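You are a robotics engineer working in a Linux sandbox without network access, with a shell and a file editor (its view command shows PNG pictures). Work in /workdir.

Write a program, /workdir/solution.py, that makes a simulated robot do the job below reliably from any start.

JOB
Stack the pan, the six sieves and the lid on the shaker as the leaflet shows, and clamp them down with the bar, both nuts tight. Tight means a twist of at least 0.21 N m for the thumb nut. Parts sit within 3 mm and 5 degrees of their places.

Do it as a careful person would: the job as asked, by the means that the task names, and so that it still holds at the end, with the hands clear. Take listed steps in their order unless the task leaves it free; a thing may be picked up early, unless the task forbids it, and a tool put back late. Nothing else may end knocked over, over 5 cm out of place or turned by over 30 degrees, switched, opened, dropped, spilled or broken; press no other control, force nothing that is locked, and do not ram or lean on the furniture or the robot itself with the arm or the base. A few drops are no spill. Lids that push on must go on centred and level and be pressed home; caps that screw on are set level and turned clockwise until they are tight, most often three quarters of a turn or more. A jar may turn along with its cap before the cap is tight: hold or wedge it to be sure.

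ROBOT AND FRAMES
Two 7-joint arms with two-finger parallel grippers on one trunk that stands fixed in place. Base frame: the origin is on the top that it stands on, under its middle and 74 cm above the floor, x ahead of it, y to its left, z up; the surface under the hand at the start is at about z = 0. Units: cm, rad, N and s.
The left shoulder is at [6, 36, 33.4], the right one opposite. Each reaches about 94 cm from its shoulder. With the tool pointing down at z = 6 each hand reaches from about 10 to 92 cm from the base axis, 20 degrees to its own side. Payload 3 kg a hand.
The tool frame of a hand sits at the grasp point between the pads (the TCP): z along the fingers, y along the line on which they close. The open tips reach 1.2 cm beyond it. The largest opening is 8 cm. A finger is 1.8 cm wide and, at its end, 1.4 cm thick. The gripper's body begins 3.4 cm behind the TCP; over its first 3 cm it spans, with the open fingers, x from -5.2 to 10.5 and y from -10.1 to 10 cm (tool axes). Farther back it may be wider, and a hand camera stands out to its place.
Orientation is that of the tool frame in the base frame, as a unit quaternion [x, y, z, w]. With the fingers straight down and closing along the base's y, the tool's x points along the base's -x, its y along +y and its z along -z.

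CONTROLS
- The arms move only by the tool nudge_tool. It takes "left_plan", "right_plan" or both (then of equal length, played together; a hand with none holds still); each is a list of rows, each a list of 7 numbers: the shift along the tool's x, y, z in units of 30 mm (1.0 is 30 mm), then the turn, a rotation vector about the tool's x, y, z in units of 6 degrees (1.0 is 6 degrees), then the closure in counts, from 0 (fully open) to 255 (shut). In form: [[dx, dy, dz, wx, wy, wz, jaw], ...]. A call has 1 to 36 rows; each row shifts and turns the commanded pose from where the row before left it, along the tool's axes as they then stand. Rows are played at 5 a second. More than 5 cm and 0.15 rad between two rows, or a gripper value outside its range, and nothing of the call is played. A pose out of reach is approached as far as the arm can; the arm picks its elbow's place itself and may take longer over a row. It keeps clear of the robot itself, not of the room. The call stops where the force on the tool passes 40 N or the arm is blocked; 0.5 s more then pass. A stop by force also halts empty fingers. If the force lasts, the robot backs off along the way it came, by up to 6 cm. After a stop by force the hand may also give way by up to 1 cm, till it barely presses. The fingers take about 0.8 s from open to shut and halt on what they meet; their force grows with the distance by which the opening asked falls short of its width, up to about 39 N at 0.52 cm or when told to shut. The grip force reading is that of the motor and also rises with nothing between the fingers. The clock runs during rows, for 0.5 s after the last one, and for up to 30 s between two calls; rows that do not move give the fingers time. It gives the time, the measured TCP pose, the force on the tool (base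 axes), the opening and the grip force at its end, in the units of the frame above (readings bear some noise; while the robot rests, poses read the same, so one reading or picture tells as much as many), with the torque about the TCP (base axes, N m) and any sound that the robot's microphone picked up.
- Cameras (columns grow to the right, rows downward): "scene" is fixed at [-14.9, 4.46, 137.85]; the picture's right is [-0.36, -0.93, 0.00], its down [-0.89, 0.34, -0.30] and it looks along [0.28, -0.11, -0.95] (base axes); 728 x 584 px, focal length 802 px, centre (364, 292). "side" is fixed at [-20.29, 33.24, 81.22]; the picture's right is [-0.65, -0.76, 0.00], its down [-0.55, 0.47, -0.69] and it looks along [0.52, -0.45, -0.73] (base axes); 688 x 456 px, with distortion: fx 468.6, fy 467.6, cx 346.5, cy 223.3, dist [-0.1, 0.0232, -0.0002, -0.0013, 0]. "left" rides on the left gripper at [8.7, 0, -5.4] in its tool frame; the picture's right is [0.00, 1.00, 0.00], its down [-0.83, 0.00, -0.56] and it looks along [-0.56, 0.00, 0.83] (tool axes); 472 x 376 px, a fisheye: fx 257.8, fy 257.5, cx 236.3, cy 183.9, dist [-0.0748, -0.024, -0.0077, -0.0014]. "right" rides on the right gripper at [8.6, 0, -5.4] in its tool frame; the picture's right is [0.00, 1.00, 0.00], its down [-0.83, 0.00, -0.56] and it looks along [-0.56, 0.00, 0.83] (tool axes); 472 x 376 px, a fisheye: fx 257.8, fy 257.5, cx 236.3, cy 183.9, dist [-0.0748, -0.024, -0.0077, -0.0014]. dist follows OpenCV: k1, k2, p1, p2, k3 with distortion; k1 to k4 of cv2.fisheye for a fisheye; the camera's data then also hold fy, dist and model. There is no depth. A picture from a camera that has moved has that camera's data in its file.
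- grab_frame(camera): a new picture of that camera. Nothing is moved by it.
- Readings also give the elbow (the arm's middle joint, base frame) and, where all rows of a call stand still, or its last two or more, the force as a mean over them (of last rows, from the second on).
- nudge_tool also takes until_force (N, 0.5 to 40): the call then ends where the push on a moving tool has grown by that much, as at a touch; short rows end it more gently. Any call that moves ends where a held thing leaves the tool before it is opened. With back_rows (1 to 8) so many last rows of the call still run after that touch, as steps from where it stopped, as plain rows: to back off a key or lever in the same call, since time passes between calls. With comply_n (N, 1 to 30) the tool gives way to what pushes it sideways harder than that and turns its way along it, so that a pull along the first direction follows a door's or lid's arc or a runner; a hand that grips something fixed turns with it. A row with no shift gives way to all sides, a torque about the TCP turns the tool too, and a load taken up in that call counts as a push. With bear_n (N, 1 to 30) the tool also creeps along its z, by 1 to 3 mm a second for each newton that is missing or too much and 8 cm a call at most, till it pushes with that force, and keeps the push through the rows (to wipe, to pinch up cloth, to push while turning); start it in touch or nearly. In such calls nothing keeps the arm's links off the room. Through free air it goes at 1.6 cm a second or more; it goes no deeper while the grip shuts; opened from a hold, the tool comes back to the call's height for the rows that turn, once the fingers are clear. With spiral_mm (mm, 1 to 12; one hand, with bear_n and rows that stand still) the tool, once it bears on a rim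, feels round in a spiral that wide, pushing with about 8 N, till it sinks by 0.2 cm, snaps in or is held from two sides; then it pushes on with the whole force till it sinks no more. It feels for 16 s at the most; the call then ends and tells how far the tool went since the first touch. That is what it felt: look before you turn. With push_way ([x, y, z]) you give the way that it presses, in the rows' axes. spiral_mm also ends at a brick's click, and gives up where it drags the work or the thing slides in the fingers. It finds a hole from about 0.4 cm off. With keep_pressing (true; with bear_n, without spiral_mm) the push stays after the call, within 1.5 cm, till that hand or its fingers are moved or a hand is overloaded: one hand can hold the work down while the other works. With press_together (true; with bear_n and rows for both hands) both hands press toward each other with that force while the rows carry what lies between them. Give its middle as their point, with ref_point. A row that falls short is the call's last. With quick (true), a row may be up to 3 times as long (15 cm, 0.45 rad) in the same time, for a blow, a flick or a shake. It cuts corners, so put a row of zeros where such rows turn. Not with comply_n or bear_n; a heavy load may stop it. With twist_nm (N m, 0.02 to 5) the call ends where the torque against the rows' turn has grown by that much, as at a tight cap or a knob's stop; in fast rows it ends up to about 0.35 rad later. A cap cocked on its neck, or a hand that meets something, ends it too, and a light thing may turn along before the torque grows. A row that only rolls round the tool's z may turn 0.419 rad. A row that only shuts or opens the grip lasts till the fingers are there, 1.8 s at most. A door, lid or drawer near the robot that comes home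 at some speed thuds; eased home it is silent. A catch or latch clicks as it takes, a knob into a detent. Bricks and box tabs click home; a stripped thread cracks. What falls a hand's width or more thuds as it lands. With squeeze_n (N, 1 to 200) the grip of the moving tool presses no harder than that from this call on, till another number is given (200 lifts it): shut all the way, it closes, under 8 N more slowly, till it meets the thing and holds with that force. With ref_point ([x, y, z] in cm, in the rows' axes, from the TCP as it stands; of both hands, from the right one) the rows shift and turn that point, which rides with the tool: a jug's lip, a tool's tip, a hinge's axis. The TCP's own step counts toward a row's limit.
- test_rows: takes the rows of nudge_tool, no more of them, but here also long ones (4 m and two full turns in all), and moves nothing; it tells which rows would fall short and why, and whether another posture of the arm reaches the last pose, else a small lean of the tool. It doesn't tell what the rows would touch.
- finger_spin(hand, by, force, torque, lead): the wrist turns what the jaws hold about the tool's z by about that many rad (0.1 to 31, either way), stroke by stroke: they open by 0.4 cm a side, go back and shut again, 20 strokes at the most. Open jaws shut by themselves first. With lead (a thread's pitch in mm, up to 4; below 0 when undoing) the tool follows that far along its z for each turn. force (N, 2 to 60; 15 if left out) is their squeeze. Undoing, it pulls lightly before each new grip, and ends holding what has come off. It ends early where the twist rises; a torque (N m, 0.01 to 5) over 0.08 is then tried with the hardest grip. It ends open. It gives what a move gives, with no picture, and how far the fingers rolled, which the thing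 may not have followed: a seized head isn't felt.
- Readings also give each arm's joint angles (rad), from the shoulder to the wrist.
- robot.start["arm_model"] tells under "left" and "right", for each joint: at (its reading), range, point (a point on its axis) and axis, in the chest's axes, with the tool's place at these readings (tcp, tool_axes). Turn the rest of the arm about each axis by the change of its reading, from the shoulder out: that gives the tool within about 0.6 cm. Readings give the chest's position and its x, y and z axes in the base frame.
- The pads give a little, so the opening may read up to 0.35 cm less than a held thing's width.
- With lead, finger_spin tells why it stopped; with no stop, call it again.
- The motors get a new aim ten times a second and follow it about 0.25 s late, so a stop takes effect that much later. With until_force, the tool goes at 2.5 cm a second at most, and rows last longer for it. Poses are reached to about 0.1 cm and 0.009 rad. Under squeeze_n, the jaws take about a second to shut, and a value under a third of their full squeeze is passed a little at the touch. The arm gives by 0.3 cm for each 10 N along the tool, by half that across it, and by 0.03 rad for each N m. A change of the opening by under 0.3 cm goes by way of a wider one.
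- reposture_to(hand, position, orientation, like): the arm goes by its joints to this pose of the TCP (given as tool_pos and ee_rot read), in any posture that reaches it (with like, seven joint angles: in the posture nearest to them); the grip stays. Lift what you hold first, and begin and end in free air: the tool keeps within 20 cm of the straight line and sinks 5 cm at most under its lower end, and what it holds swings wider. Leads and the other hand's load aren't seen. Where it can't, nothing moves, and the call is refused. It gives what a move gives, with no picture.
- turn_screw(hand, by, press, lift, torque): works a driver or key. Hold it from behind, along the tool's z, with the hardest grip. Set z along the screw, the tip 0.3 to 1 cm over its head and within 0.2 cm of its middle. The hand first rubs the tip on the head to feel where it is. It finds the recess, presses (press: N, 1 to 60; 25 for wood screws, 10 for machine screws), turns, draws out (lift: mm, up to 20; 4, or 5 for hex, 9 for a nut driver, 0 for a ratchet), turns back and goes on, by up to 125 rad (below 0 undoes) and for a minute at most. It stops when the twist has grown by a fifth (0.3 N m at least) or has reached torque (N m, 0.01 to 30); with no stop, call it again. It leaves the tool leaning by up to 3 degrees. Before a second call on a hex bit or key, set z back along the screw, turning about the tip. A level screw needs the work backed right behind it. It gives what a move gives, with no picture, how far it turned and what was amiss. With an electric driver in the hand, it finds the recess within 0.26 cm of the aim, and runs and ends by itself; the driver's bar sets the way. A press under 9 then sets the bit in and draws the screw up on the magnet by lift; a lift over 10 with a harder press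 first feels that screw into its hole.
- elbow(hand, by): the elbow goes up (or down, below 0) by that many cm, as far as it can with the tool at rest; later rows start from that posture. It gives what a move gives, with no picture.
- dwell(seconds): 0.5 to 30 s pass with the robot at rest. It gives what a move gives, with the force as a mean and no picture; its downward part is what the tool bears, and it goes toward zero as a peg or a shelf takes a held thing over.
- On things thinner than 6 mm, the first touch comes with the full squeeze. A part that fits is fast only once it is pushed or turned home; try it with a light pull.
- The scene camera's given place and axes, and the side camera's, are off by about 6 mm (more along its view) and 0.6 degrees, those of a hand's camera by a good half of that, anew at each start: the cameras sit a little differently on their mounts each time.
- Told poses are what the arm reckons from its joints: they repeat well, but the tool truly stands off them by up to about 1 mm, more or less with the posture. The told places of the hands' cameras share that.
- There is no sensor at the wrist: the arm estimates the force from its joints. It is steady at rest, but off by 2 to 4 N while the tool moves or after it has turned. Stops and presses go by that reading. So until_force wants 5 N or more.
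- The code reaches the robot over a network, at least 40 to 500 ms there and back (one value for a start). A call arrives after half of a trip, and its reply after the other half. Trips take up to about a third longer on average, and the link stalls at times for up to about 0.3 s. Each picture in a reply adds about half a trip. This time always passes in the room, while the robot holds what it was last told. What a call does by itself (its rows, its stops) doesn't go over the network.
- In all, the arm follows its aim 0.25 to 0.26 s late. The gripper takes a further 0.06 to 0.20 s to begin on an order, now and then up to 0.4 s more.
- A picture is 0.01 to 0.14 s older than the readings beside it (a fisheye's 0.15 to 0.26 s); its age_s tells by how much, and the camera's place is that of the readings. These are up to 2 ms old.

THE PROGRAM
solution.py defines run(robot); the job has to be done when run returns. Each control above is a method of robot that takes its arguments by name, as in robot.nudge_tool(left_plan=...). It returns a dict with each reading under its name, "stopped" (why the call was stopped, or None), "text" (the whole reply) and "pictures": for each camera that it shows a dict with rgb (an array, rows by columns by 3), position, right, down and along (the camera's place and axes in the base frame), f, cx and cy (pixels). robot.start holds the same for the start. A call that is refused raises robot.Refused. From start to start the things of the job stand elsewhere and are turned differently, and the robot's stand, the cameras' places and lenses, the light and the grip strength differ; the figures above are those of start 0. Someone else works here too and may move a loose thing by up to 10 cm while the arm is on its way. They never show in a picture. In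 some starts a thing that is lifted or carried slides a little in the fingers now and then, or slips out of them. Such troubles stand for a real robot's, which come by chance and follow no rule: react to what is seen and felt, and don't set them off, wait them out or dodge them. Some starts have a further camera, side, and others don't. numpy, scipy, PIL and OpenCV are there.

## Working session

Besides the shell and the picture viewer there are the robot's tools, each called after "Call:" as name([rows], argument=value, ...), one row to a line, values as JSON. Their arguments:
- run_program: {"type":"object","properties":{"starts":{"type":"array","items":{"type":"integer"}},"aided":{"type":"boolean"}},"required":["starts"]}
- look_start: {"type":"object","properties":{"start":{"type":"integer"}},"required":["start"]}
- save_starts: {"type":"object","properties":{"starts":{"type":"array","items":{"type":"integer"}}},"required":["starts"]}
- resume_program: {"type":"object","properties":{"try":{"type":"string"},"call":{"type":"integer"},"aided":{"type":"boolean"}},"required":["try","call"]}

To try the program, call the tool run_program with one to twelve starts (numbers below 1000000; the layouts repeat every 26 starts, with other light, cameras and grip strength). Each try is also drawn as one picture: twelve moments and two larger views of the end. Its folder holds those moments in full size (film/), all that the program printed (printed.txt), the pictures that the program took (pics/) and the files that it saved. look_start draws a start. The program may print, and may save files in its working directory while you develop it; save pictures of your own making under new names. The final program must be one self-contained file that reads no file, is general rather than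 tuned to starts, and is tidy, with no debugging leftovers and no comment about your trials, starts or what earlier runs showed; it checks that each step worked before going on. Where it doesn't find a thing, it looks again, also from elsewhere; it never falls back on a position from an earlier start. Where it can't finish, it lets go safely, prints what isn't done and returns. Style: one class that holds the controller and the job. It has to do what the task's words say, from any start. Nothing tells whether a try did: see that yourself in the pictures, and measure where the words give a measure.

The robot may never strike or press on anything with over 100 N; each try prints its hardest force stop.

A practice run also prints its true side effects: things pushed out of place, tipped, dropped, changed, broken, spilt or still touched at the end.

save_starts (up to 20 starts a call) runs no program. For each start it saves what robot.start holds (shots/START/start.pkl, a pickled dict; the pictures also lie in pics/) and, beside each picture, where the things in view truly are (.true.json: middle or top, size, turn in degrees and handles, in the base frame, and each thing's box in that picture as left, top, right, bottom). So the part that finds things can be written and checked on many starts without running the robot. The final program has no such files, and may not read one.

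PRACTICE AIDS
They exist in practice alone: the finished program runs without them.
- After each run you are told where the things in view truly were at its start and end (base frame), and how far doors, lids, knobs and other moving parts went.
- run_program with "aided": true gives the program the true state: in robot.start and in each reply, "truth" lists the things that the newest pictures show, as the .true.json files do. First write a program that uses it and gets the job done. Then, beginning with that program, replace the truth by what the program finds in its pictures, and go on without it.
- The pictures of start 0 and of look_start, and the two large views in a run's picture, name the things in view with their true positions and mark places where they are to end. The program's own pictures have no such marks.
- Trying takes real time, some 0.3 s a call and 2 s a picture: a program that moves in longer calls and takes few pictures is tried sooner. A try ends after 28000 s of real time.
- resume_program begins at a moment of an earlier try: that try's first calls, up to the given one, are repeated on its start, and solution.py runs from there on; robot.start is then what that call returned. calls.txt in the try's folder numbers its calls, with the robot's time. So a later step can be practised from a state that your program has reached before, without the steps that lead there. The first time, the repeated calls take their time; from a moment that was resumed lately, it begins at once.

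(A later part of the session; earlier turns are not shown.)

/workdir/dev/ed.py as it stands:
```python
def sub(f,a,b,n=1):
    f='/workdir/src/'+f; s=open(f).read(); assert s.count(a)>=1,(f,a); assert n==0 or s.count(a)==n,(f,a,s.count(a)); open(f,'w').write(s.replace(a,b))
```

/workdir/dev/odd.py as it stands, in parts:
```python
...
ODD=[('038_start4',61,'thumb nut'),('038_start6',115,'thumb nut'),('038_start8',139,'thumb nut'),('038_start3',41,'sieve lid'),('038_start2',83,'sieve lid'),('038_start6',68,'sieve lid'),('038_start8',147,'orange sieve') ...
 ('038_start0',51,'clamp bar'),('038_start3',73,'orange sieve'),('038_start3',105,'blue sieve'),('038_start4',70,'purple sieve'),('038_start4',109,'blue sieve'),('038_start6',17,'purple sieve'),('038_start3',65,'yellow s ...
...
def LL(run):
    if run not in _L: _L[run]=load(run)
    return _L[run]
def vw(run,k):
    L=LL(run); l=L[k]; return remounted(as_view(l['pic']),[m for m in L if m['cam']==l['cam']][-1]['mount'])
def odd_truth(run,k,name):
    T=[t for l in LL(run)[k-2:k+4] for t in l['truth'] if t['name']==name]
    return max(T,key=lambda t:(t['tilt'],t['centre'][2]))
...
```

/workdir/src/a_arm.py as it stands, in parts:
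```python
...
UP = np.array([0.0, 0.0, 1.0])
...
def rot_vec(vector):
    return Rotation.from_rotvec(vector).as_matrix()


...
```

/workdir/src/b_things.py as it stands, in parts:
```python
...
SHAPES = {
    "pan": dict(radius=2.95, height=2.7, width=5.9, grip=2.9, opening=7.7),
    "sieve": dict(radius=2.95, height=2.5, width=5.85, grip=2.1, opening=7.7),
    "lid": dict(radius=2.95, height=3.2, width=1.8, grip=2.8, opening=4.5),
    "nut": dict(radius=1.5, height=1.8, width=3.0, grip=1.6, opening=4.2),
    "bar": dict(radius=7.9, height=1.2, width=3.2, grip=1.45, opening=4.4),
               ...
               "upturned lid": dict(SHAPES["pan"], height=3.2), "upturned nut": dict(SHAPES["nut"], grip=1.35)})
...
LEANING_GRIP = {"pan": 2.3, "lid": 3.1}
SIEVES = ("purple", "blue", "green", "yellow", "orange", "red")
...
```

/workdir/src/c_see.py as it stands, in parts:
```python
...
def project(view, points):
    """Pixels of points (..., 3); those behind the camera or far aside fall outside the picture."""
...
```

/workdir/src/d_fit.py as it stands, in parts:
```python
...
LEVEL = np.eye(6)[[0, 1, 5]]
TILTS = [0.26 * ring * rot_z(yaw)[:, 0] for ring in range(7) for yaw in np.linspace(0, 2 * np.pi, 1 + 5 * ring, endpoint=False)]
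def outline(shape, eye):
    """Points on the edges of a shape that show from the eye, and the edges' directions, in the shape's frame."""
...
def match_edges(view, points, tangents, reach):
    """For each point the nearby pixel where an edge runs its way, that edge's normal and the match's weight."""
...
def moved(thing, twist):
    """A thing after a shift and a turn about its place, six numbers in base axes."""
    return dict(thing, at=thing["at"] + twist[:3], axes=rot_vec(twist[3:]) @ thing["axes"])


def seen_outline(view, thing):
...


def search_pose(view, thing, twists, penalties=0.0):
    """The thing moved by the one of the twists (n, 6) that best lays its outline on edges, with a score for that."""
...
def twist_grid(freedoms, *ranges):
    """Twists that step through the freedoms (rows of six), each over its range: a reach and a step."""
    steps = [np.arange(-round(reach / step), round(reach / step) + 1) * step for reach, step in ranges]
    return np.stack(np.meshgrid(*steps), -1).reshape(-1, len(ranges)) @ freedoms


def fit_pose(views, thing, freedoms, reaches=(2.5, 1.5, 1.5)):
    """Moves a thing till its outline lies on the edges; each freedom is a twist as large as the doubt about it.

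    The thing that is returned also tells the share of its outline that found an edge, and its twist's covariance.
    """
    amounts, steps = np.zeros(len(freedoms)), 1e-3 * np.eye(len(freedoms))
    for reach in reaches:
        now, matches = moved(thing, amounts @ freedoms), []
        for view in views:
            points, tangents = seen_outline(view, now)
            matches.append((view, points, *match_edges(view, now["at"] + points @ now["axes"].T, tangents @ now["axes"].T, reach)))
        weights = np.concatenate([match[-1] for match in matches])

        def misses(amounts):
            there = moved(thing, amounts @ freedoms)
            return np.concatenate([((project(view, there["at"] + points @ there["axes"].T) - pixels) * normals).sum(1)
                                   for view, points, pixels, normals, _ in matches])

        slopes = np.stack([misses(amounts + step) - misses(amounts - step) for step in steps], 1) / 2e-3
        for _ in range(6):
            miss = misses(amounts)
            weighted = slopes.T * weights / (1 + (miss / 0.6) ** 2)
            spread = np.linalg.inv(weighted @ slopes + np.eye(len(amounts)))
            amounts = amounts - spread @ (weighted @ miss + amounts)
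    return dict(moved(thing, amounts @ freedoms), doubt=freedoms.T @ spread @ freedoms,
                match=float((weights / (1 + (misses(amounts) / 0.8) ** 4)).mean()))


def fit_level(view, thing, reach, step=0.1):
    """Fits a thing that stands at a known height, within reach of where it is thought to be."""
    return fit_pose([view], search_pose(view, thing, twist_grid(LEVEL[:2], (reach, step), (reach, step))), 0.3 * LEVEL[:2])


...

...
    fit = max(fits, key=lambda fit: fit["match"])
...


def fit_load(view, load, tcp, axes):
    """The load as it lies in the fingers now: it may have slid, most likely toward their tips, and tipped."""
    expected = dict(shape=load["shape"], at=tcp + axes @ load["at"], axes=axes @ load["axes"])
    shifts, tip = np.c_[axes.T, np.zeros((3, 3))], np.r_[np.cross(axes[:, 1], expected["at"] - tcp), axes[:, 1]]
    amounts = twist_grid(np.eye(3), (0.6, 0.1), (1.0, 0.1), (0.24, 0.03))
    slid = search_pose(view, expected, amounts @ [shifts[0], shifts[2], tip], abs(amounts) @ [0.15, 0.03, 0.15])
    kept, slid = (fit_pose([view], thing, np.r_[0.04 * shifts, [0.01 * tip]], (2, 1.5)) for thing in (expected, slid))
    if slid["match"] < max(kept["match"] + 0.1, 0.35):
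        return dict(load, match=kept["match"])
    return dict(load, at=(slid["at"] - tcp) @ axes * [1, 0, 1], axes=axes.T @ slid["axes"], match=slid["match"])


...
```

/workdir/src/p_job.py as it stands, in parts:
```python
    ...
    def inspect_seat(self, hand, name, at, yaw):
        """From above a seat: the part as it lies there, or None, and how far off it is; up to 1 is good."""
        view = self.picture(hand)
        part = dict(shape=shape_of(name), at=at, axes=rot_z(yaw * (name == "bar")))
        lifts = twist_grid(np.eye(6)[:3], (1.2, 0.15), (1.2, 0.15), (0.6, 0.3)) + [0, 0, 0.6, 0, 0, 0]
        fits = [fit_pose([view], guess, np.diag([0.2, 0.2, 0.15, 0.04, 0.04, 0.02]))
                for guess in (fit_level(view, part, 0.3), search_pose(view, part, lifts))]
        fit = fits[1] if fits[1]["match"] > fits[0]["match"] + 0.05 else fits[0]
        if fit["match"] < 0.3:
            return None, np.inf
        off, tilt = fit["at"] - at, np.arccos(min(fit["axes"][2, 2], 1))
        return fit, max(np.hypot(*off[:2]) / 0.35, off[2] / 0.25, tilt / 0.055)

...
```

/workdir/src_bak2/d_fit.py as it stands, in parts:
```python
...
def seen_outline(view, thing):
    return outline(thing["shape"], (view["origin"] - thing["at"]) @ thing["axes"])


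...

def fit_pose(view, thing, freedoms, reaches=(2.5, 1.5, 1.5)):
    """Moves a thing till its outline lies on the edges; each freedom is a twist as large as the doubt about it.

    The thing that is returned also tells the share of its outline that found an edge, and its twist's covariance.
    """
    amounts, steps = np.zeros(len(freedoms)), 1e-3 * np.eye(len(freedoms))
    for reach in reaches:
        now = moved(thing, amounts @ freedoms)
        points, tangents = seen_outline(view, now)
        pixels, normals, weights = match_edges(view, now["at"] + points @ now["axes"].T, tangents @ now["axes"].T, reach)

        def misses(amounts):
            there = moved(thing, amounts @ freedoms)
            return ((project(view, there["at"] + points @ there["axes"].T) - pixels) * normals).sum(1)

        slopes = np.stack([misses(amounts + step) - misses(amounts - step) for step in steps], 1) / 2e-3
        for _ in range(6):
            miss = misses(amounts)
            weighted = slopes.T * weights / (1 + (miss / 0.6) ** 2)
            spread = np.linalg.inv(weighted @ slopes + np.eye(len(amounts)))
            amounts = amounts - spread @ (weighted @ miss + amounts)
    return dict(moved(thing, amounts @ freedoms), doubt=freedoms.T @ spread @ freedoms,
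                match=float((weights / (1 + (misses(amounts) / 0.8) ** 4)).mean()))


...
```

```bash
cd /workdir/dev; python - <<'E'
from ed import sub
import re
s=open('../src/d_fit.py').read()
a=s.index('def fit_pose('); b=s.index('def fit_level(')
s=s[:a]+'''def fit_pose(views, thing, freedoms, reaches=(2.5, 1.5, 1.5)):
    """Moves a thing till its outline lies on the edges; each freedom is a twist as large as the doubt about it.

    The thing that is returned also tells the share of its outline that found an edge, and its twist's covariance.
    """
    amounts, steps = np.zeros(len(freedoms)), 1e-3 * np.eye(len(freedoms))
    for reach in reaches:
        now, matches = moved(thing, amounts @ freedoms), []
        for view in views:
            points, tangents = seen_outline(view, now)
            matches.append((view, points, *match_edges(view, now["at"] + points @ now["axes"].T, tangents @ now["axes"].T, reach)))
        weights = np.concatenate([match[-1] for match in matches])

        def misses(amounts):
            there = moved(thing, amounts @ freedoms)
            return np.concatenate([((project(view, there["at"] + points @ there["axes"].T) - pixels) * normals).sum(1)
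                                   for view, points, pixels, normals, _ in matches])

        slopes = np.stack([misses(amounts + step) - misses(amounts - step) for step in steps], 1) / 2e-3
        for _ in range(6):
            miss = misses(amounts)
            weighted = slopes.T * weights / (1 + (miss / 0.6) ** 2)
            spread = np.linalg.inv(weighted @ slopes + np.eye(len(amounts)))
            amounts = amounts - spread @ (weighted @ miss + amounts)
    return dict(moved(thing, amounts @ freedoms), doubt=freedoms.T @ spread @ freedoms,
                match=float((weights / (1 + (misses(amounts) / 0.8) ** 4)).mean()))


'''+s[b:]
a=s.index('def fit_fallen('); b=s.index('def fit_load(')
s=s[:a]+'''def fit_fallen(views, shape, centre):
    """Fits a round thing that may lie raised, aslant or upside down, near the first view's line of sight to centre."""
    sight, size, fits = centre - views[0]["origin"], SHAPES[shape], []
    shifts, free = twist_grid(LEVEL[:2], *[(1.5, size["radius"] / 10)] * 2), np.diag([0.5, 0.5, 0.7, 0.15, 0.15, 0.15])
    for view, side in product(views[1:], (shape, OTHER_SIDE[shape])):
        soft, guesses = dict(view, edges=cv2.GaussianBlur(view["edges"], (0, 0), 1.0)), []
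        for axes, height in product(rot_vec(TILTS), (1.3, 2.6, 3.9, 5.5, 7.0)):
            middle = centre + sight * (height - centre[2]) / sight[2]
            if axes[:, 2] @ (view["origin"] - middle) > 0.35 * np.linalg.norm(view["origin"] - middle):
                guesses.append(search_pose(soft, dict(shape=side, at=middle - axes[:, 2] * size["height"] / 2, axes=axes), shifts))
        for guess in sorted(guesses, key=lambda guess: -guess["score"])[:8]:
            fits.append(fit_pose(views, fit_pose([view], guess, free, (4, 2)), free, (6, 4, 2.5, 1.5)))
    fit = max(fits, key=lambda fit: fit["match"])
    return dict(fit, axes=Rotation.align_vectors([fit["axes"][:, 2]], [UP])[0].as_matrix()), fits


'''+s[b:]
s=s.replace('fit_pose(view, ','fit_pose([view], ')
s=s.replace('''    return outline(thing["shape"], (view["origin"] - thing["at"]) @ thing["axes"])
''','''    """The outline of a thing as a view shows it; from below, that of its other side."""
    shape, eye = thing["shape"], (view["origin"] - thing["at"]) @ thing["axes"]
    if eye[2] > 1 or shape not in OTHER_SIDE:
        return outline(shape, eye)
    top = SHAPES[shape]["height"] * UP
    points, tangents = outline(OTHER_SIDE[shape], top + eye * [1, 1, -1])
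    return top + points * [1, 1, -1], tangents
''')
open('../src/d_fit.py','w').write(s)
sub('p_job.py','fit_pose(view, ','fit_pose([view], ')
sub('b_things.py','''LEANING_GRIP =''','''OTHER_SIDE = {shape: "upturned " + shape for shape in ("pan", "sieve", "lid", "nut")}
OTHER_SIDE.update({other: shape for shape, other in OTHER_SIDE.items()})
LEANING_GRIP =''')
E
cat > d6.py <<'E'
from odd import *
SH={'thumb nut':'nut','sieve lid':'lid','catch pan':'pan'}
def job(a):
    run,k,name=a; t=odd_truth(run,k,name); V=[vw(run,j) for j in range(k,k+4) if LL(run)[j]['tag']=='look_at']; sh=SH.get(name,'sieve'); c=np.array(t['centre']); out=f"{run} {k} {sh} z{c[2]} tilt {t['tilt']}:"
    g=np.random.default_rng(k); t0=time.process_time()
    _,F=fit_fallen(V,sh,c+np.r_[g.uniform(-.7,.7,2),0])
    for s in (sh,'upturned '+sh):
        f=max([f for f in F if f['shape']==s],key=lambda f:f['match']); m=f['at']+f['axes'][:,2]*SHAPES[s]['height']/2
        out+=f"  | {f['match']:.2f} err {(m-c).round(1)} tilt {np.degrees(np.arccos(f['axes'][2,2])):.0f}"
    return out+f' cpu {time.process_time()-t0:.1f}'
if __name__=='__main__':
    from multiprocessing import Pool
    with Pool(2) as p:
        for o in p.map(job,[(r,k,n) for r,k,n in ODD if 'bar' not in n]): print(o)
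E
time python d6.py
```

```text
038_start4 61 nut z0.9 tilt 180:  | 0.64 err [-0.   0.  -0.4] tilt 2  | 0.75 err [-0.  0.  0.] tilt 1 cpu 8.5
038_start6 115 nut z0.9 tilt 180:  | 0.44 err [-0.1 -0.1 -0.5] tilt 43  | 0.53 err [ 0.   0.  -0.1] tilt 1 cpu 5.1
038_start8 139 nut z0.9 tilt 180:  | 0.62 err [ 0.   0.  -0.5] tilt 5  | 0.76 err [ 0.  0. -0.] tilt 0 cpu 8.5
038_start3 41 lid z1.6 tilt 180:  | 0.31 err [0.2 0.1 1.8] tilt 5  | 0.53 err [-0.  -0.1 -0.1] tilt 3 cpu 4.5
038_start2 83 lid z1.6 tilt 136:  | 0.26 err [ 0.   0.1 -0.2] tilt 29  | 0.37 err [ 0.1 -0.1 -0. ] tilt 45 cpu 4.4
038_start6 68 lid z1.6 tilt 136:  | 0.22 err [ 0.1 -0.  -0.1] tilt 90  | 0.48 err [-0.2  0.   0.2] tilt 46 cpu 4.7
038_start8 147 sieve z1.3 tilt 180:  | 0.53 err [ 0.  -0.  -0.5] tilt 2  | 0.60 err [ 0.  -0.  -0.1] tilt 1 cpu 5.8
038_start3 73 sieve z2.1 tilt 22:  | 0.43 err [ 0.   0.1 -0. ] tilt 25  | 0.36 err [-0.1  0.1  0.3] tilt 25 cpu 5.6
038_start3 105 sieve z3.8 tilt 0:  | 0.49 err [ 0.   0.2 -0.1] tilt 1  | 0.38 err [0.1 0.2 0.1] tilt 3 cpu 7.7
038_start4 70 sieve z3.5 tilt 8:  | 0.49 err [-0.1  0.2 -0.1] tilt 9  | 0.41 err [0.  0.2 0.2] tilt 13 cpu 5.6
038_start4 109 sieve z2.7 tilt 46:  | 0.52 err [-0.1  0.1 -0. ] tilt 43  | 0.51 err [-0.2 -0.   0.1] tilt 47 cpu 5.9
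038_start6 17 sieve z3.8 tilt 0:  | 0.52 err [-0.1  0.1 -0.1] tilt 2  | 0.44 err [-0.1 -0.   0.2] tilt 10 cpu 5.6
038_start3 65 sieve z3.0 tilt 4:  | 0.57 err [ 0.1 -0.2  0.1] tilt 3  | 0.38 err [ 0.2 -0.4 -0.2] tilt 7 cpu 5.4
038_start0 17 pan z7.3 tilt 11:  | 0.55 err [-0.1  0.  -0. ] tilt 10  | 0.54 err [ 0.  -0.1  0.3] tilt 11 cpu 5.1
038_start7 25 sieve z7.2 tilt 0:  | 0.51 err [ 0.2 -0.  -0.1] tilt 1  | 0.39 err [-0.   0.   0.1] tilt 1 cpu 5.4
real	0m49.862s
user	1m30.051s
sys	0m2.513s
```

```bash
cd /workdir; ls; ls src dev; wc -l src/*; cat mk.sh; cat src/a_arm.py src/b_things.py
```

```text
dev
mk.sh
mont.py
pics
runs
shots
solution.py
src
src_bak1
src_bak2
start0
truth.py
v
dev:
a1.py
a2.py
a3.py
a4.py
a5.py
a6.py
a7.py
a8.py
a9.py
aid.py
b1.py
ba.py
bands.pkl
c1.py
c10.py
c2.py
c3.py
c4.py
c5.py
c6.py
c7.py
c8.py
c9.py
calib.pkl
cams4.pkl
d1.py
d2.py
d3.py
d4.py
d5.py
d6.py
drops.py
e.py
e2.py
e3.py
e4.py
ed.py
ev.py
fit.py
geo.py
kin.py
lay.py
lib.py
logs.py
mc.py
mc2.py
mkres.py
odd.py
p1.py
p2.py
r1.pkl
r2.pkl
res.py
res2.py
rig.py
show.py
sr1.pkl
sr2.pkl
t1.py
t10.py
t2.py
t3.py
t4.py
t40.py
t5.py
t6.py
t7.py
t8.py
t9.py
u1.py
u2.py
u3.py
u4.py
u5.py
u6.py
v1.py
v2.py
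v3.py
v4.py
w.py
w1.py
w2.py
w3.py
w4.py
w5.py
w6.py
x1.py
x2.py
x3.py
y0.py
y1.py
y2.py
y3.py
y4.py
y5.py
z1.py
z2.py
z3.py
z4.py
z5.py

src:
a_arm.py
b_things.py
c_see.py
d_fit.py
e_spot.py
m_ctl.py
n_plan.py
o_look.py
p_job.py
  186 src/a_arm.py
  132 src/b_things.py
  103 src/c_see.py
  209 src/d_fit.py
  134 src/e_spot.py
  218 src/m_ctl.py
  119 src/n_plan.py
  150 src/o_look.py
  265 src/p_job.py
 1516 total
#!/bin/bash
cd /workdir; cat src/[a-y]_*.py > solution.py
for f in "$@"; do cat dev/$f.py >> solution.py; done
python -c "import ast;ast.parse(open('/workdir/solution.py').read())"
"""Stack the pan, the six sieves and the lid on the shaker and clamp them down.

Lengths are in cm, angles in rad, places in the base frame unless a name says otherwise.
"""
from itertools import chain, islice, product

import cv2
import numpy as np
from scipy.optimize import least_squares
from scipy.sparse.csgraph import dijkstra
from scipy.spatial.transform import Rotation

# ---------------------------------------------------------------- the arms

HANDS = ("left", "right")
OTHER = {"left": "right", "right": "left"}
UP = np.array([0.0, 0.0, 1.0])
SHOULDER = {"left": np.array([6.0, 36.0, 33.4]), "right": np.array([6.0, -36.0, 33.4])}
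MIRROR = {"left": np.array([-1.0, 1, -1, 1, -1, 1, -1]), "right": np.ones(7)}
UPPER_ARM = np.array([8.25, 0.0, 31.6])
FOREARM = np.array([-8.25, 0.0, 38.4])
WRIST_TO_TCP = np.array([-8.8, 0.0, 20.7])
JOINT_LOW = np.array([-2.862, -1.728, -2.862, 0.62, -2.862, -0.576, -3.648])
JOINT_HIGH = np.array([2.862, 1.728, 2.862, 3.037, 2.862, 3.124, 2.077])
JOINT_SPARE = np.array([0.27, 0.27, 0.27, 0.1, 0.27, 0.2, 0.27])

# Balls (x, y, z, radius) that cover each link, in that link's frame, and the gap that each link keeps.
LINK_BALLS = [np.array(balls, float) for balls in (
    [(0, 0, -14, 5.7), (0, -3, -7, 5.9), (0, -7, 0, 6.2)],
    [(0, 7, 0, 6.2), (0, 0, 0, 5.7), (0, 3, 7, 5.9), (0, 0, 14, 5.7), (0, 0, 20, 5.6)],
    [(2, 1.5, 25, 5.8), (5, 4, 29, 5.8), (8.25, 5.5, 31.6, 6)],
    [(0, -5.5, 0, 6), (0, 0, 0, 5.6), (-4, -3.5, 4, 5.8), (-8.25, 0, 10, 5.6)],
    [(0, 0, -24, 5.6), (0, 1, -20, 5.4), (0, 5, -16, 4), (0, 7.5, -11, 3.6), (0, 8, -6, 4.2), (0, 8, 0, 5.4)],
    [(0, 0, 0, 5.2), (0, 4, 0, 5.2), (-4.4, 0, 0, 5.2), (-8.8, 0, -4, 4.6), (-8.8, 0, 0, 4.6), (-8.8, 0, 4, 4.5)])]
LINK_GAP = (0.0, 2.0, 3.5, 3.5, 2.0, 0.7, 0.6)
HAND_BALLS = np.array([(0, y, -5.2, 1.9) for y in np.linspace(-8.6, 8.6, 9)]
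                      + [(0, y, -9.4, 3.0) for y in np.linspace(-7.6, 7.6, 5)]
                      + [(0, 0, -14, 4.5), (0, 6.8, -13, 2.8), (0, -6.8, -13, 2.8), (9, 0, -6.4, 1.9), (5.5, 0, -8.3, 1.6)]
                      + [(-3.7, y, z, 1.6) for y in (-0.5, 0.5) for z in (-6, -8)])
FOOT_BALLS = np.array([(x, y, z, r) for y in (36, -36) for x, z, r in ((6, 1, 10.8), (6, 6.5, 10.8), (6, 12, 10.9), (-3, 2, 11.5))])
PARKED = np.array([0, -0.8, 0, 1.6, 0, 2.34, 0])
# A finger's half width, its thickness and how far it reaches beyond the TCP.
FINGER = np.array([0.9, 1.4, 1.2])
FINGER_GAP, SELF_GAP, OTHER_GAP, ROUTE_GAP, ROUTE_FLOOR = 0.25, 1.5, 3.5, 1.5, 4.5


def rot_z(angle):
    c, s = np.cos(angle), np.sin(angle)
    o = np.zeros_like(c)
    return np.stack([c, -s, o, s, c, o, o, o, o + 1], -1).reshape(np.shape(angle) + (3, 3))


def rot_y(angle):
    c, s = np.cos(angle), np.sin(angle)
    o = np.zeros_like(c)
    return np.stack([c, o, s, o, o + 1, o, -s, o, c], -1).reshape(np.shape(angle) + (3, 3))


def rot_vec(vector):
    return Rotation.from_rotvec(vector).as_matrix()


def turn_between(axes, goal):
    """The rotation vector, in base axes, that takes axes to goal."""
    return Rotation.from_matrix(goal @ np.swapaxes(axes, -1, -2)).as_rotvec()


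def tool_axes(yaw, lean=0.0):
    """Fingers down and the camera looking along yaw; with lean the fingers point that way too."""
    return rot_z(yaw) @ rot_y(np.pi - lean)


def link_frames(hand, q):
    """Origin and axes of each link for joint angles q (..., 7); the last frame is the tool's."""
    q = np.asarray(q, float) * MIRROR[hand]
    origin, axes, frames = SHOULDER[hand] + 0 * q[..., :3], np.eye(3), []
    offsets = {3: UPPER_ARM, 4: FOREARM, 6: WRIST_TO_TCP}
    for j in range(7):
        if j in offsets:
            origin = origin + axes @ offsets[j]
        axes = axes @ (rot_y if j % 2 else rot_z)(q[..., j])
        frames.append((origin, axes))
    return frames


def tool_pose(hand, q):
    return link_frames(hand, q)[-1]


def within_limits(q, at_rest=False):
    """Whether the joints keep off their ends; a posture that the arm is sent to must keep farther off."""
    spare = JOINT_SPARE if at_rest else JOINT_SPARE / 2
    return ((q > JOINT_LOW + spare) & (q < JOINT_HIGH - spare)).all(-1)


def postures(hand, point, axes):
    """Joint angles that put the tool at this pose, sampled over the last joint's range."""
    q7 = np.linspace(JOINT_LOW[6], JOINT_HIGH[6], 160) * MIRROR[hand][6]
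    wrist_axes = axes @ rot_z(-q7)
    back = SHOULDER[hand] - point + wrist_axes @ WRIST_TO_TCP
    upper, fore = np.linalg.norm(UPPER_ARM), np.linalg.norm(FOREARM)
    bend = ((back ** 2).sum(1) - upper ** 2 - fore ** 2) / (2 * upper * fore)
    q4 = (np.arccos(np.clip(bend, -1, 1)) + np.arctan2(UPPER_ARM[0], UPPER_ARM[2])
          - np.arctan2(FOREARM[0], FOREARM[2]))
    back4 = -FOREARM - rot_y(-q4) @ UPPER_ARM
    back6 = np.einsum("nji,nj->ni", wrist_axes, back)
    swing = back4[:, 2] / np.hypot(back6[:, 0], back6[:, 2])
    found = []
    for wrist_side in (1, -1):
        q6 = wrist_side * np.arccos(np.clip(swing, -1, 1)) - np.arctan2(back6[:, 0], back6[:, 2])
        q6 = (q6 + 1.87) % (2 * np.pi) - 1.87
        back5 = np.einsum("nij,nj->ni", rot_y(q6), back6)
        q5 = np.arctan2(back4[:, 1], back4[:, 0]) - np.arctan2(back5[:, 1], back5[:, 0])
        q5 = (q5 + np.pi) % (2 * np.pi) - np.pi
        m = wrist_axes @ rot_y(-q6) @ rot_z(-q5) @ rot_y(-q4)
        for s in (1, -1):
            q = np.stack([np.arctan2(s * m[:, 1, 2], s * m[:, 0, 2]), s * np.arccos(np.clip(m[:, 2, 2], -1, 1)),
                          np.arctan2(s * m[:, 2, 1], -s * m[:, 2, 0]), q4, q5, q6, q7], 1) * MIRROR[hand]
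            found.append(q[(abs(bend) < 1) & (abs(swing) < 1) & within_limits(q)])
    return np.concatenate(found)


def strain(q):
    """How awkward a posture is: twisted, stretched or near the end of a joint's range."""
    room = np.minimum(q - JOINT_LOW, JOINT_HIGH - q) - JOINT_SPARE
    return (q ** 2) @ [0.1, 0.05, 0.5, 0, 0.4, 0, 0.02] + (12 * np.maximum(0.25 - room, 0) ** 2).sum(-1)


def follow(hand, q, shift, turn=(0, 0, 0), steps=8):
    """The postures (steps + 1, n, 7) that arms at q (n, 7) pass when their tool moves in a straight line."""
    path = [np.array(q, float)]
    start, start_axes = tool_pose(hand, path[0])
    for k in range(1, steps + 1):
        q = path[-1]
        goal, goal_axes = start + np.multiply(shift, k / steps), rot_vec(np.multiply(turn, k / steps)) @ start_axes
        for _ in range(2):
            frames = link_frames(hand, q)
            tcp, axes = frames[-1]
            spin = np.stack([a[..., 1 if j % 2 else 2] * MIRROR[hand][j] for j, (_, a) in enumerate(frames)], 1)
            lever = tcp[:, None] - np.stack([o for o, _ in frames], 1)
            jacobian = np.concatenate([np.cross(spin, lever) / 100, spin], 2)
            error = np.concatenate([(goal - tcp) / 100, turn_between(axes, goal_axes)], 1)
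            gram = np.swapaxes(jacobian, 1, 2) @ jacobian + 1e-6 * np.eye(6)
            q = q + (jacobian @ np.linalg.solve(gram, error[..., None]))[..., 0]
        path.append(q)


def hand_balls(opening):
    fingers = [(0, s * (opening / 2 + out), z, r) for s in (1, -1) for out, z, r in ((0.7, 0.3, 0.9), (1.4, -2.2, 1.2))]
    return np.r_[HAND_BALLS, fingers]


def arm_balls(hand, q, tool_balls):
    """Centres (..., n, 3), radii and link numbers of the balls that cover an arm and what rides on its tool."""
    links = [balls * [1, MIRROR[hand][0], 1, 1] for balls in LINK_BALLS] + [tool_balls]
    centres = [o[..., None, :] + b[:, :3] @ np.swapaxes(a, -1, -2) for (o, a), b in zip(link_frames(hand, q), links)]
    return (np.concatenate(centres, -2), np.concatenate([b[:, 3] for b in links]),
            np.concatenate([np.full(len(b), j) for j, b in enumerate(links)]))


def solid(centre, half=(0, 0, 0), rounding=0.0, axes=np.eye(3)):
    """An obstacle: a box with rounded edges, which may shrink to a rod or a ball."""
    return np.r_[centre, half, rounding, np.ravel(axes)]


def distance(points, solids):
    """From each point (..., 3) to the nearest of the solids."""
    nearest = np.full(points.shape[:-1], np.inf)
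    for s in solids:
        out = np.maximum(abs((points - s[:3]) @ s[7:].reshape(3, 3)) - s[3:6], 0)
        nearest = np.minimum(nearest, np.sqrt(np.einsum("...i,...i", out, out)) - s[6])
    return nearest


def ball_gaps(centres, radii, others, other_radii):
    """The narrowest gap between the balls (..., n, 3) and the other balls (..., m, 3)."""
    square = ((centres ** 2).sum(-1)[..., None] + (others ** 2).sum(-1)[..., None, :]
              - 2 * centres @ np.swapaxes(others, -1, -2))
    return ((np.sqrt(np.maximum(square, 0)) - other_radii).min(-1) - radii).min(-1)


def back_along(way, point, axes, length=np.inf):
    """The pose that lies so far back along a way from the pose at its end."""
    share = min(1.0, length / np.linalg.norm(way["back"]))
    return point + share * way["back"], rot_vec(share * way["turn"]) @ axes

# ---------------------------------------------------------------- the things

DISC_RADIUS = 2.95
RING_INNER, RING_OUTER, RING_TOP = 2.78, 3.44, 5.9
PLATE_HALF, PLATE_TOP = (4.7, 7.7), 5.55
BOX_HALF, BOX_TOP = (7.0, 8.5), 4.5
STUD_SPAN, STUD_TOP = 6.2, 24.0
BAR_HALF = np.array([7.7, 1.6, 0.6])
LEAFLET_LEAN = 0.515
HOVER = 31.0

# For each shape: its radius and height, its width where it is gripped, the height of the grip and the opening for it.
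SHAPES = {
    "pan": dict(radius=2.95, height=2.7, width=5.9, grip=2.9, opening=7.7),
    "sieve": dict(radius=2.95, height=2.5, width=5.85, grip=2.1, opening=7.7),
    "lid": dict(radius=2.95, height=3.2, width=1.8, grip=2.8, opening=4.5),
    "nut": dict(radius=1.5, height=1.8, width=3.0, grip=1.6, opening=4.2),
    "bar": dict(radius=7.9, height=1.2, width=3.2, grip=1.45, opening=4.4),
    "rest": dict(radius=5.2, height=1.4),
    "tin": dict(radius=3.9, height=9.0),
}
SHAPES.update({"upturned pan": dict(SHAPES["pan"], grip=2.1), "upturned sieve": dict(SHAPES["sieve"], grip=1.9),
               "upturned lid": dict(SHAPES["pan"], height=3.2), "upturned nut": dict(SHAPES["nut"], grip=1.35)})
OTHER_SIDE = {shape: "upturned " + shape for shape in ("pan", "sieve", "lid", "nut")}
OTHER_SIDE.update({other: shape for shape, other in OTHER_SIDE.items()})
LEANING_GRIP = {"pan": 2.3, "lid": 3.1}
SIEVES = ("purple", "blue", "green", "yellow", "orange", "red")
SEAT = dict(zip(("pan",) + SIEVES + ("lid", "bar", "nut"), (5.5, 7.7, 9.7, 11.7, 13.7, 15.7, 17.7, 19.6, 20.95, 22.9)))

# Leans (degrees), shifts along the thing and rolls (degrees) of grips: those that can seat it, and those that can lift it.
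ANY_LEAN = (0, -7, 7, -15, 11, 15, -22, 22, -30, 30, -37, -45, -55)
GRIPS = {
    "disc": (((0, -45), (0,), (0,)), (ANY_LEAN, (0,), (0,))),
    "nut": (((0,), (0,), (0,)), (ANY_LEAN, (0,), (0,))),
    "bar": (((0, -15, 15), (0, 2, -2), (0,)), ((0, -15, 15, -30, 30, -45), np.linspace(-6.4, 6.4, 9), (0, -9, 9))),
}
# The shifts along a flat thing at which the shut fingers may press on it to drag it out of a corner.
DRAGS = {"nut": (0,), "bar": (3.5, -3.5)}
GRIP_LINES = ((28, 0, 0), (16, 0, 0), (14, 10, 0), (14, -10, 0), (8, 0, 0), (9, 9, 0.4), (9, -9, -0.4))
AWKWARD = 7.5

# What is put on the shaker, in order: its name and its offset along the line of the rods.
STEPS = [(name, 0.0) for name in ("pan", *SIEVES, "lid", "bar")] + [("nut", STUD_SPAN), ("nut", -STUD_SPAN)]
# How far over its seat a part is clear of all that it could land on, and the level shifts that feel for the seat.
CLEAR = {"bar": 3.7, "nut": 1.8}
FEELERS = [(0, 0, 0)] + [radius * rot_z(angle)[:, 0] for radius, angles in ((0.2, (0, 180, 90, 270)), (0.38, range(45, 360, 90)))
                         for angle in np.radians(angles)]
SQUEEZE = 30
# A nut's pitch (mm), the least turn that runs it down, the height at which it is home, and the twist (N m) that is tight.
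NUT_PITCH, NUT_RUN, NUT_OVERRUN, NUT_HOME, TIGHT = 1.25, 25.0, 45.0, 22.1, 0.21
# The turn of a stroke that tightens a nut, and the twists asked of one stroke after another.
STROKE, TWISTS = 0.7, (0.5, 0.5, 0.45, 0.4, 0.35, 0.3, 0.25)


def shape_of(name):
    return "sieve" if name in SIEVES else name


def held_as(shape, lean=0.0, shift=0.0):
    """A load: where a thing is in the tool's frame when the tool grips it leaning and shifted along its x."""
    axes = tool_axes(0.0, lean).T
    height = LEANING_GRIP.get(shape, SHAPES[shape]["grip"]) if lean else SHAPES[shape]["grip"]
    return dict(shape=shape, at=-axes @ [shift, 0, height], axes=axes, lean=lean, shift=shift)


def tool_for(load, at, axes):
    """The tool's pose that has the load at this pose."""
    tool = axes @ load["axes"].T
    return at - tool @ load["at"], tool


def grip_pose(thing, grip):
    """The tool's pose for a grip on a thing, raised where the fingers would reach below the grip's floor."""
    point, axes = tool_for(grip["load"], thing["at"], thing["axes"] @ rot_z(grip["spin"]) @ rot_vec([grip["roll"], 0, 0]))
    lowest = point[2] - abs(axes[2]) @ (FINGER + [0, grip["opening"] / 2, 0])
    return point + max(grip["floor"] - lowest, 0) * UP, axes


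def grip_goal(thing, grip):
    point, axes = grip_pose(thing, grip)
    return dict(grip, point=point, axes=axes)


def thing_solids(thing):
    """A thing's place is that of the middle of its underside."""
    shape, at, axes = SHAPES[thing["shape"]], thing["at"], thing["axes"]
    middle = at + axes[:, 2] * shape["height"] / 2
    if thing["shape"] == "bar":
        return [solid(middle, BAR_HALF, 0.0, axes)]
    if thing["shape"] == "rest":
        blocks = [solid(middle + x * axes[:, 0], (0.8, 2.7, 0.7), 0.0, axes) for x in (4, -4)]
        return blocks + [solid(at, (4, 1, 0.5), 0.0, axes)]
    if thing["shape"] == "tin":
        return [solid(at, (0, 0, shape["height"] - 2), shape["radius"])]
    return [solid(middle - 0.3 * UP, rounding=shape["radius"])]


def load_balls(load):
    """Balls that cover a held thing, whose place is given in the tool's frame."""
    shape = SHAPES[load["shape"]]
    middle = load["at"] + load["axes"][:, 2] * shape["height"] / 2
    if load["shape"] == "bar":
        return np.array([np.r_[middle + x * load["axes"][:, 0], 1.8] for x in np.linspace(-6.3, 6.3, 6)])
    return np.array([np.r_[middle, shape["radius"]]])


def shaker_solids(shaker):
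    axes = rot_z(shaker[2])
    rods = [solid(np.r_[shaker[:2], 14] + s * STUD_SPAN * axes[:, 1], (0, 0, STUD_TOP - 14.4), 0.5) for s in (1, -1)]
    return rods + [solid(np.r_[shaker[:2], 0], (*BOX_HALF, BOX_TOP), 0.0, axes),
                   solid(np.r_[shaker[:2], 0], (*PLATE_HALF, PLATE_TOP), 0.0, axes),
                   solid(np.r_[shaker[:2], 0], (1.0, 10.0, 0.8), 0.0, axes)]


def room_solids(shaker):
    """The walls behind and to the left of the bench that the shaker is bolted to, and the next workplace on it."""
    x, y = shaker[:2]
    return [solid((x + 139, 0, 0), (100, 300, 300)), solid((0, y + 158, 0), (300, 100, 300)),
            solid((x + 35, y - 103, 0), (50, 50, 10)), solid((x + 68, y - 125, 0), (50, 50, 28))]


def pole_solids():
    """The robot's camera pole with its foot and clamp."""
    return [solid((0, 0, 1), rounding=5.8), solid((0, 0, 5), rounding=4.0), solid((-2, 0, 9.3), (8.7, 2.4, 0.5), 0.5),
            solid((-9.5, 0, 60), (0, 0, 50), 2.5, rot_y(-0.149))]


def leaflet_solid(foot, yaw):
    """The leaflet, which leans back from the middle of its foot."""
    axes = rot_z(yaw) @ rot_y(LEAFLET_LEAN)
    return solid(np.r_[foot, 0] + axes @ [10, 0, 15.5], (10, 21.5, 15.5), 0.6, axes)
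```

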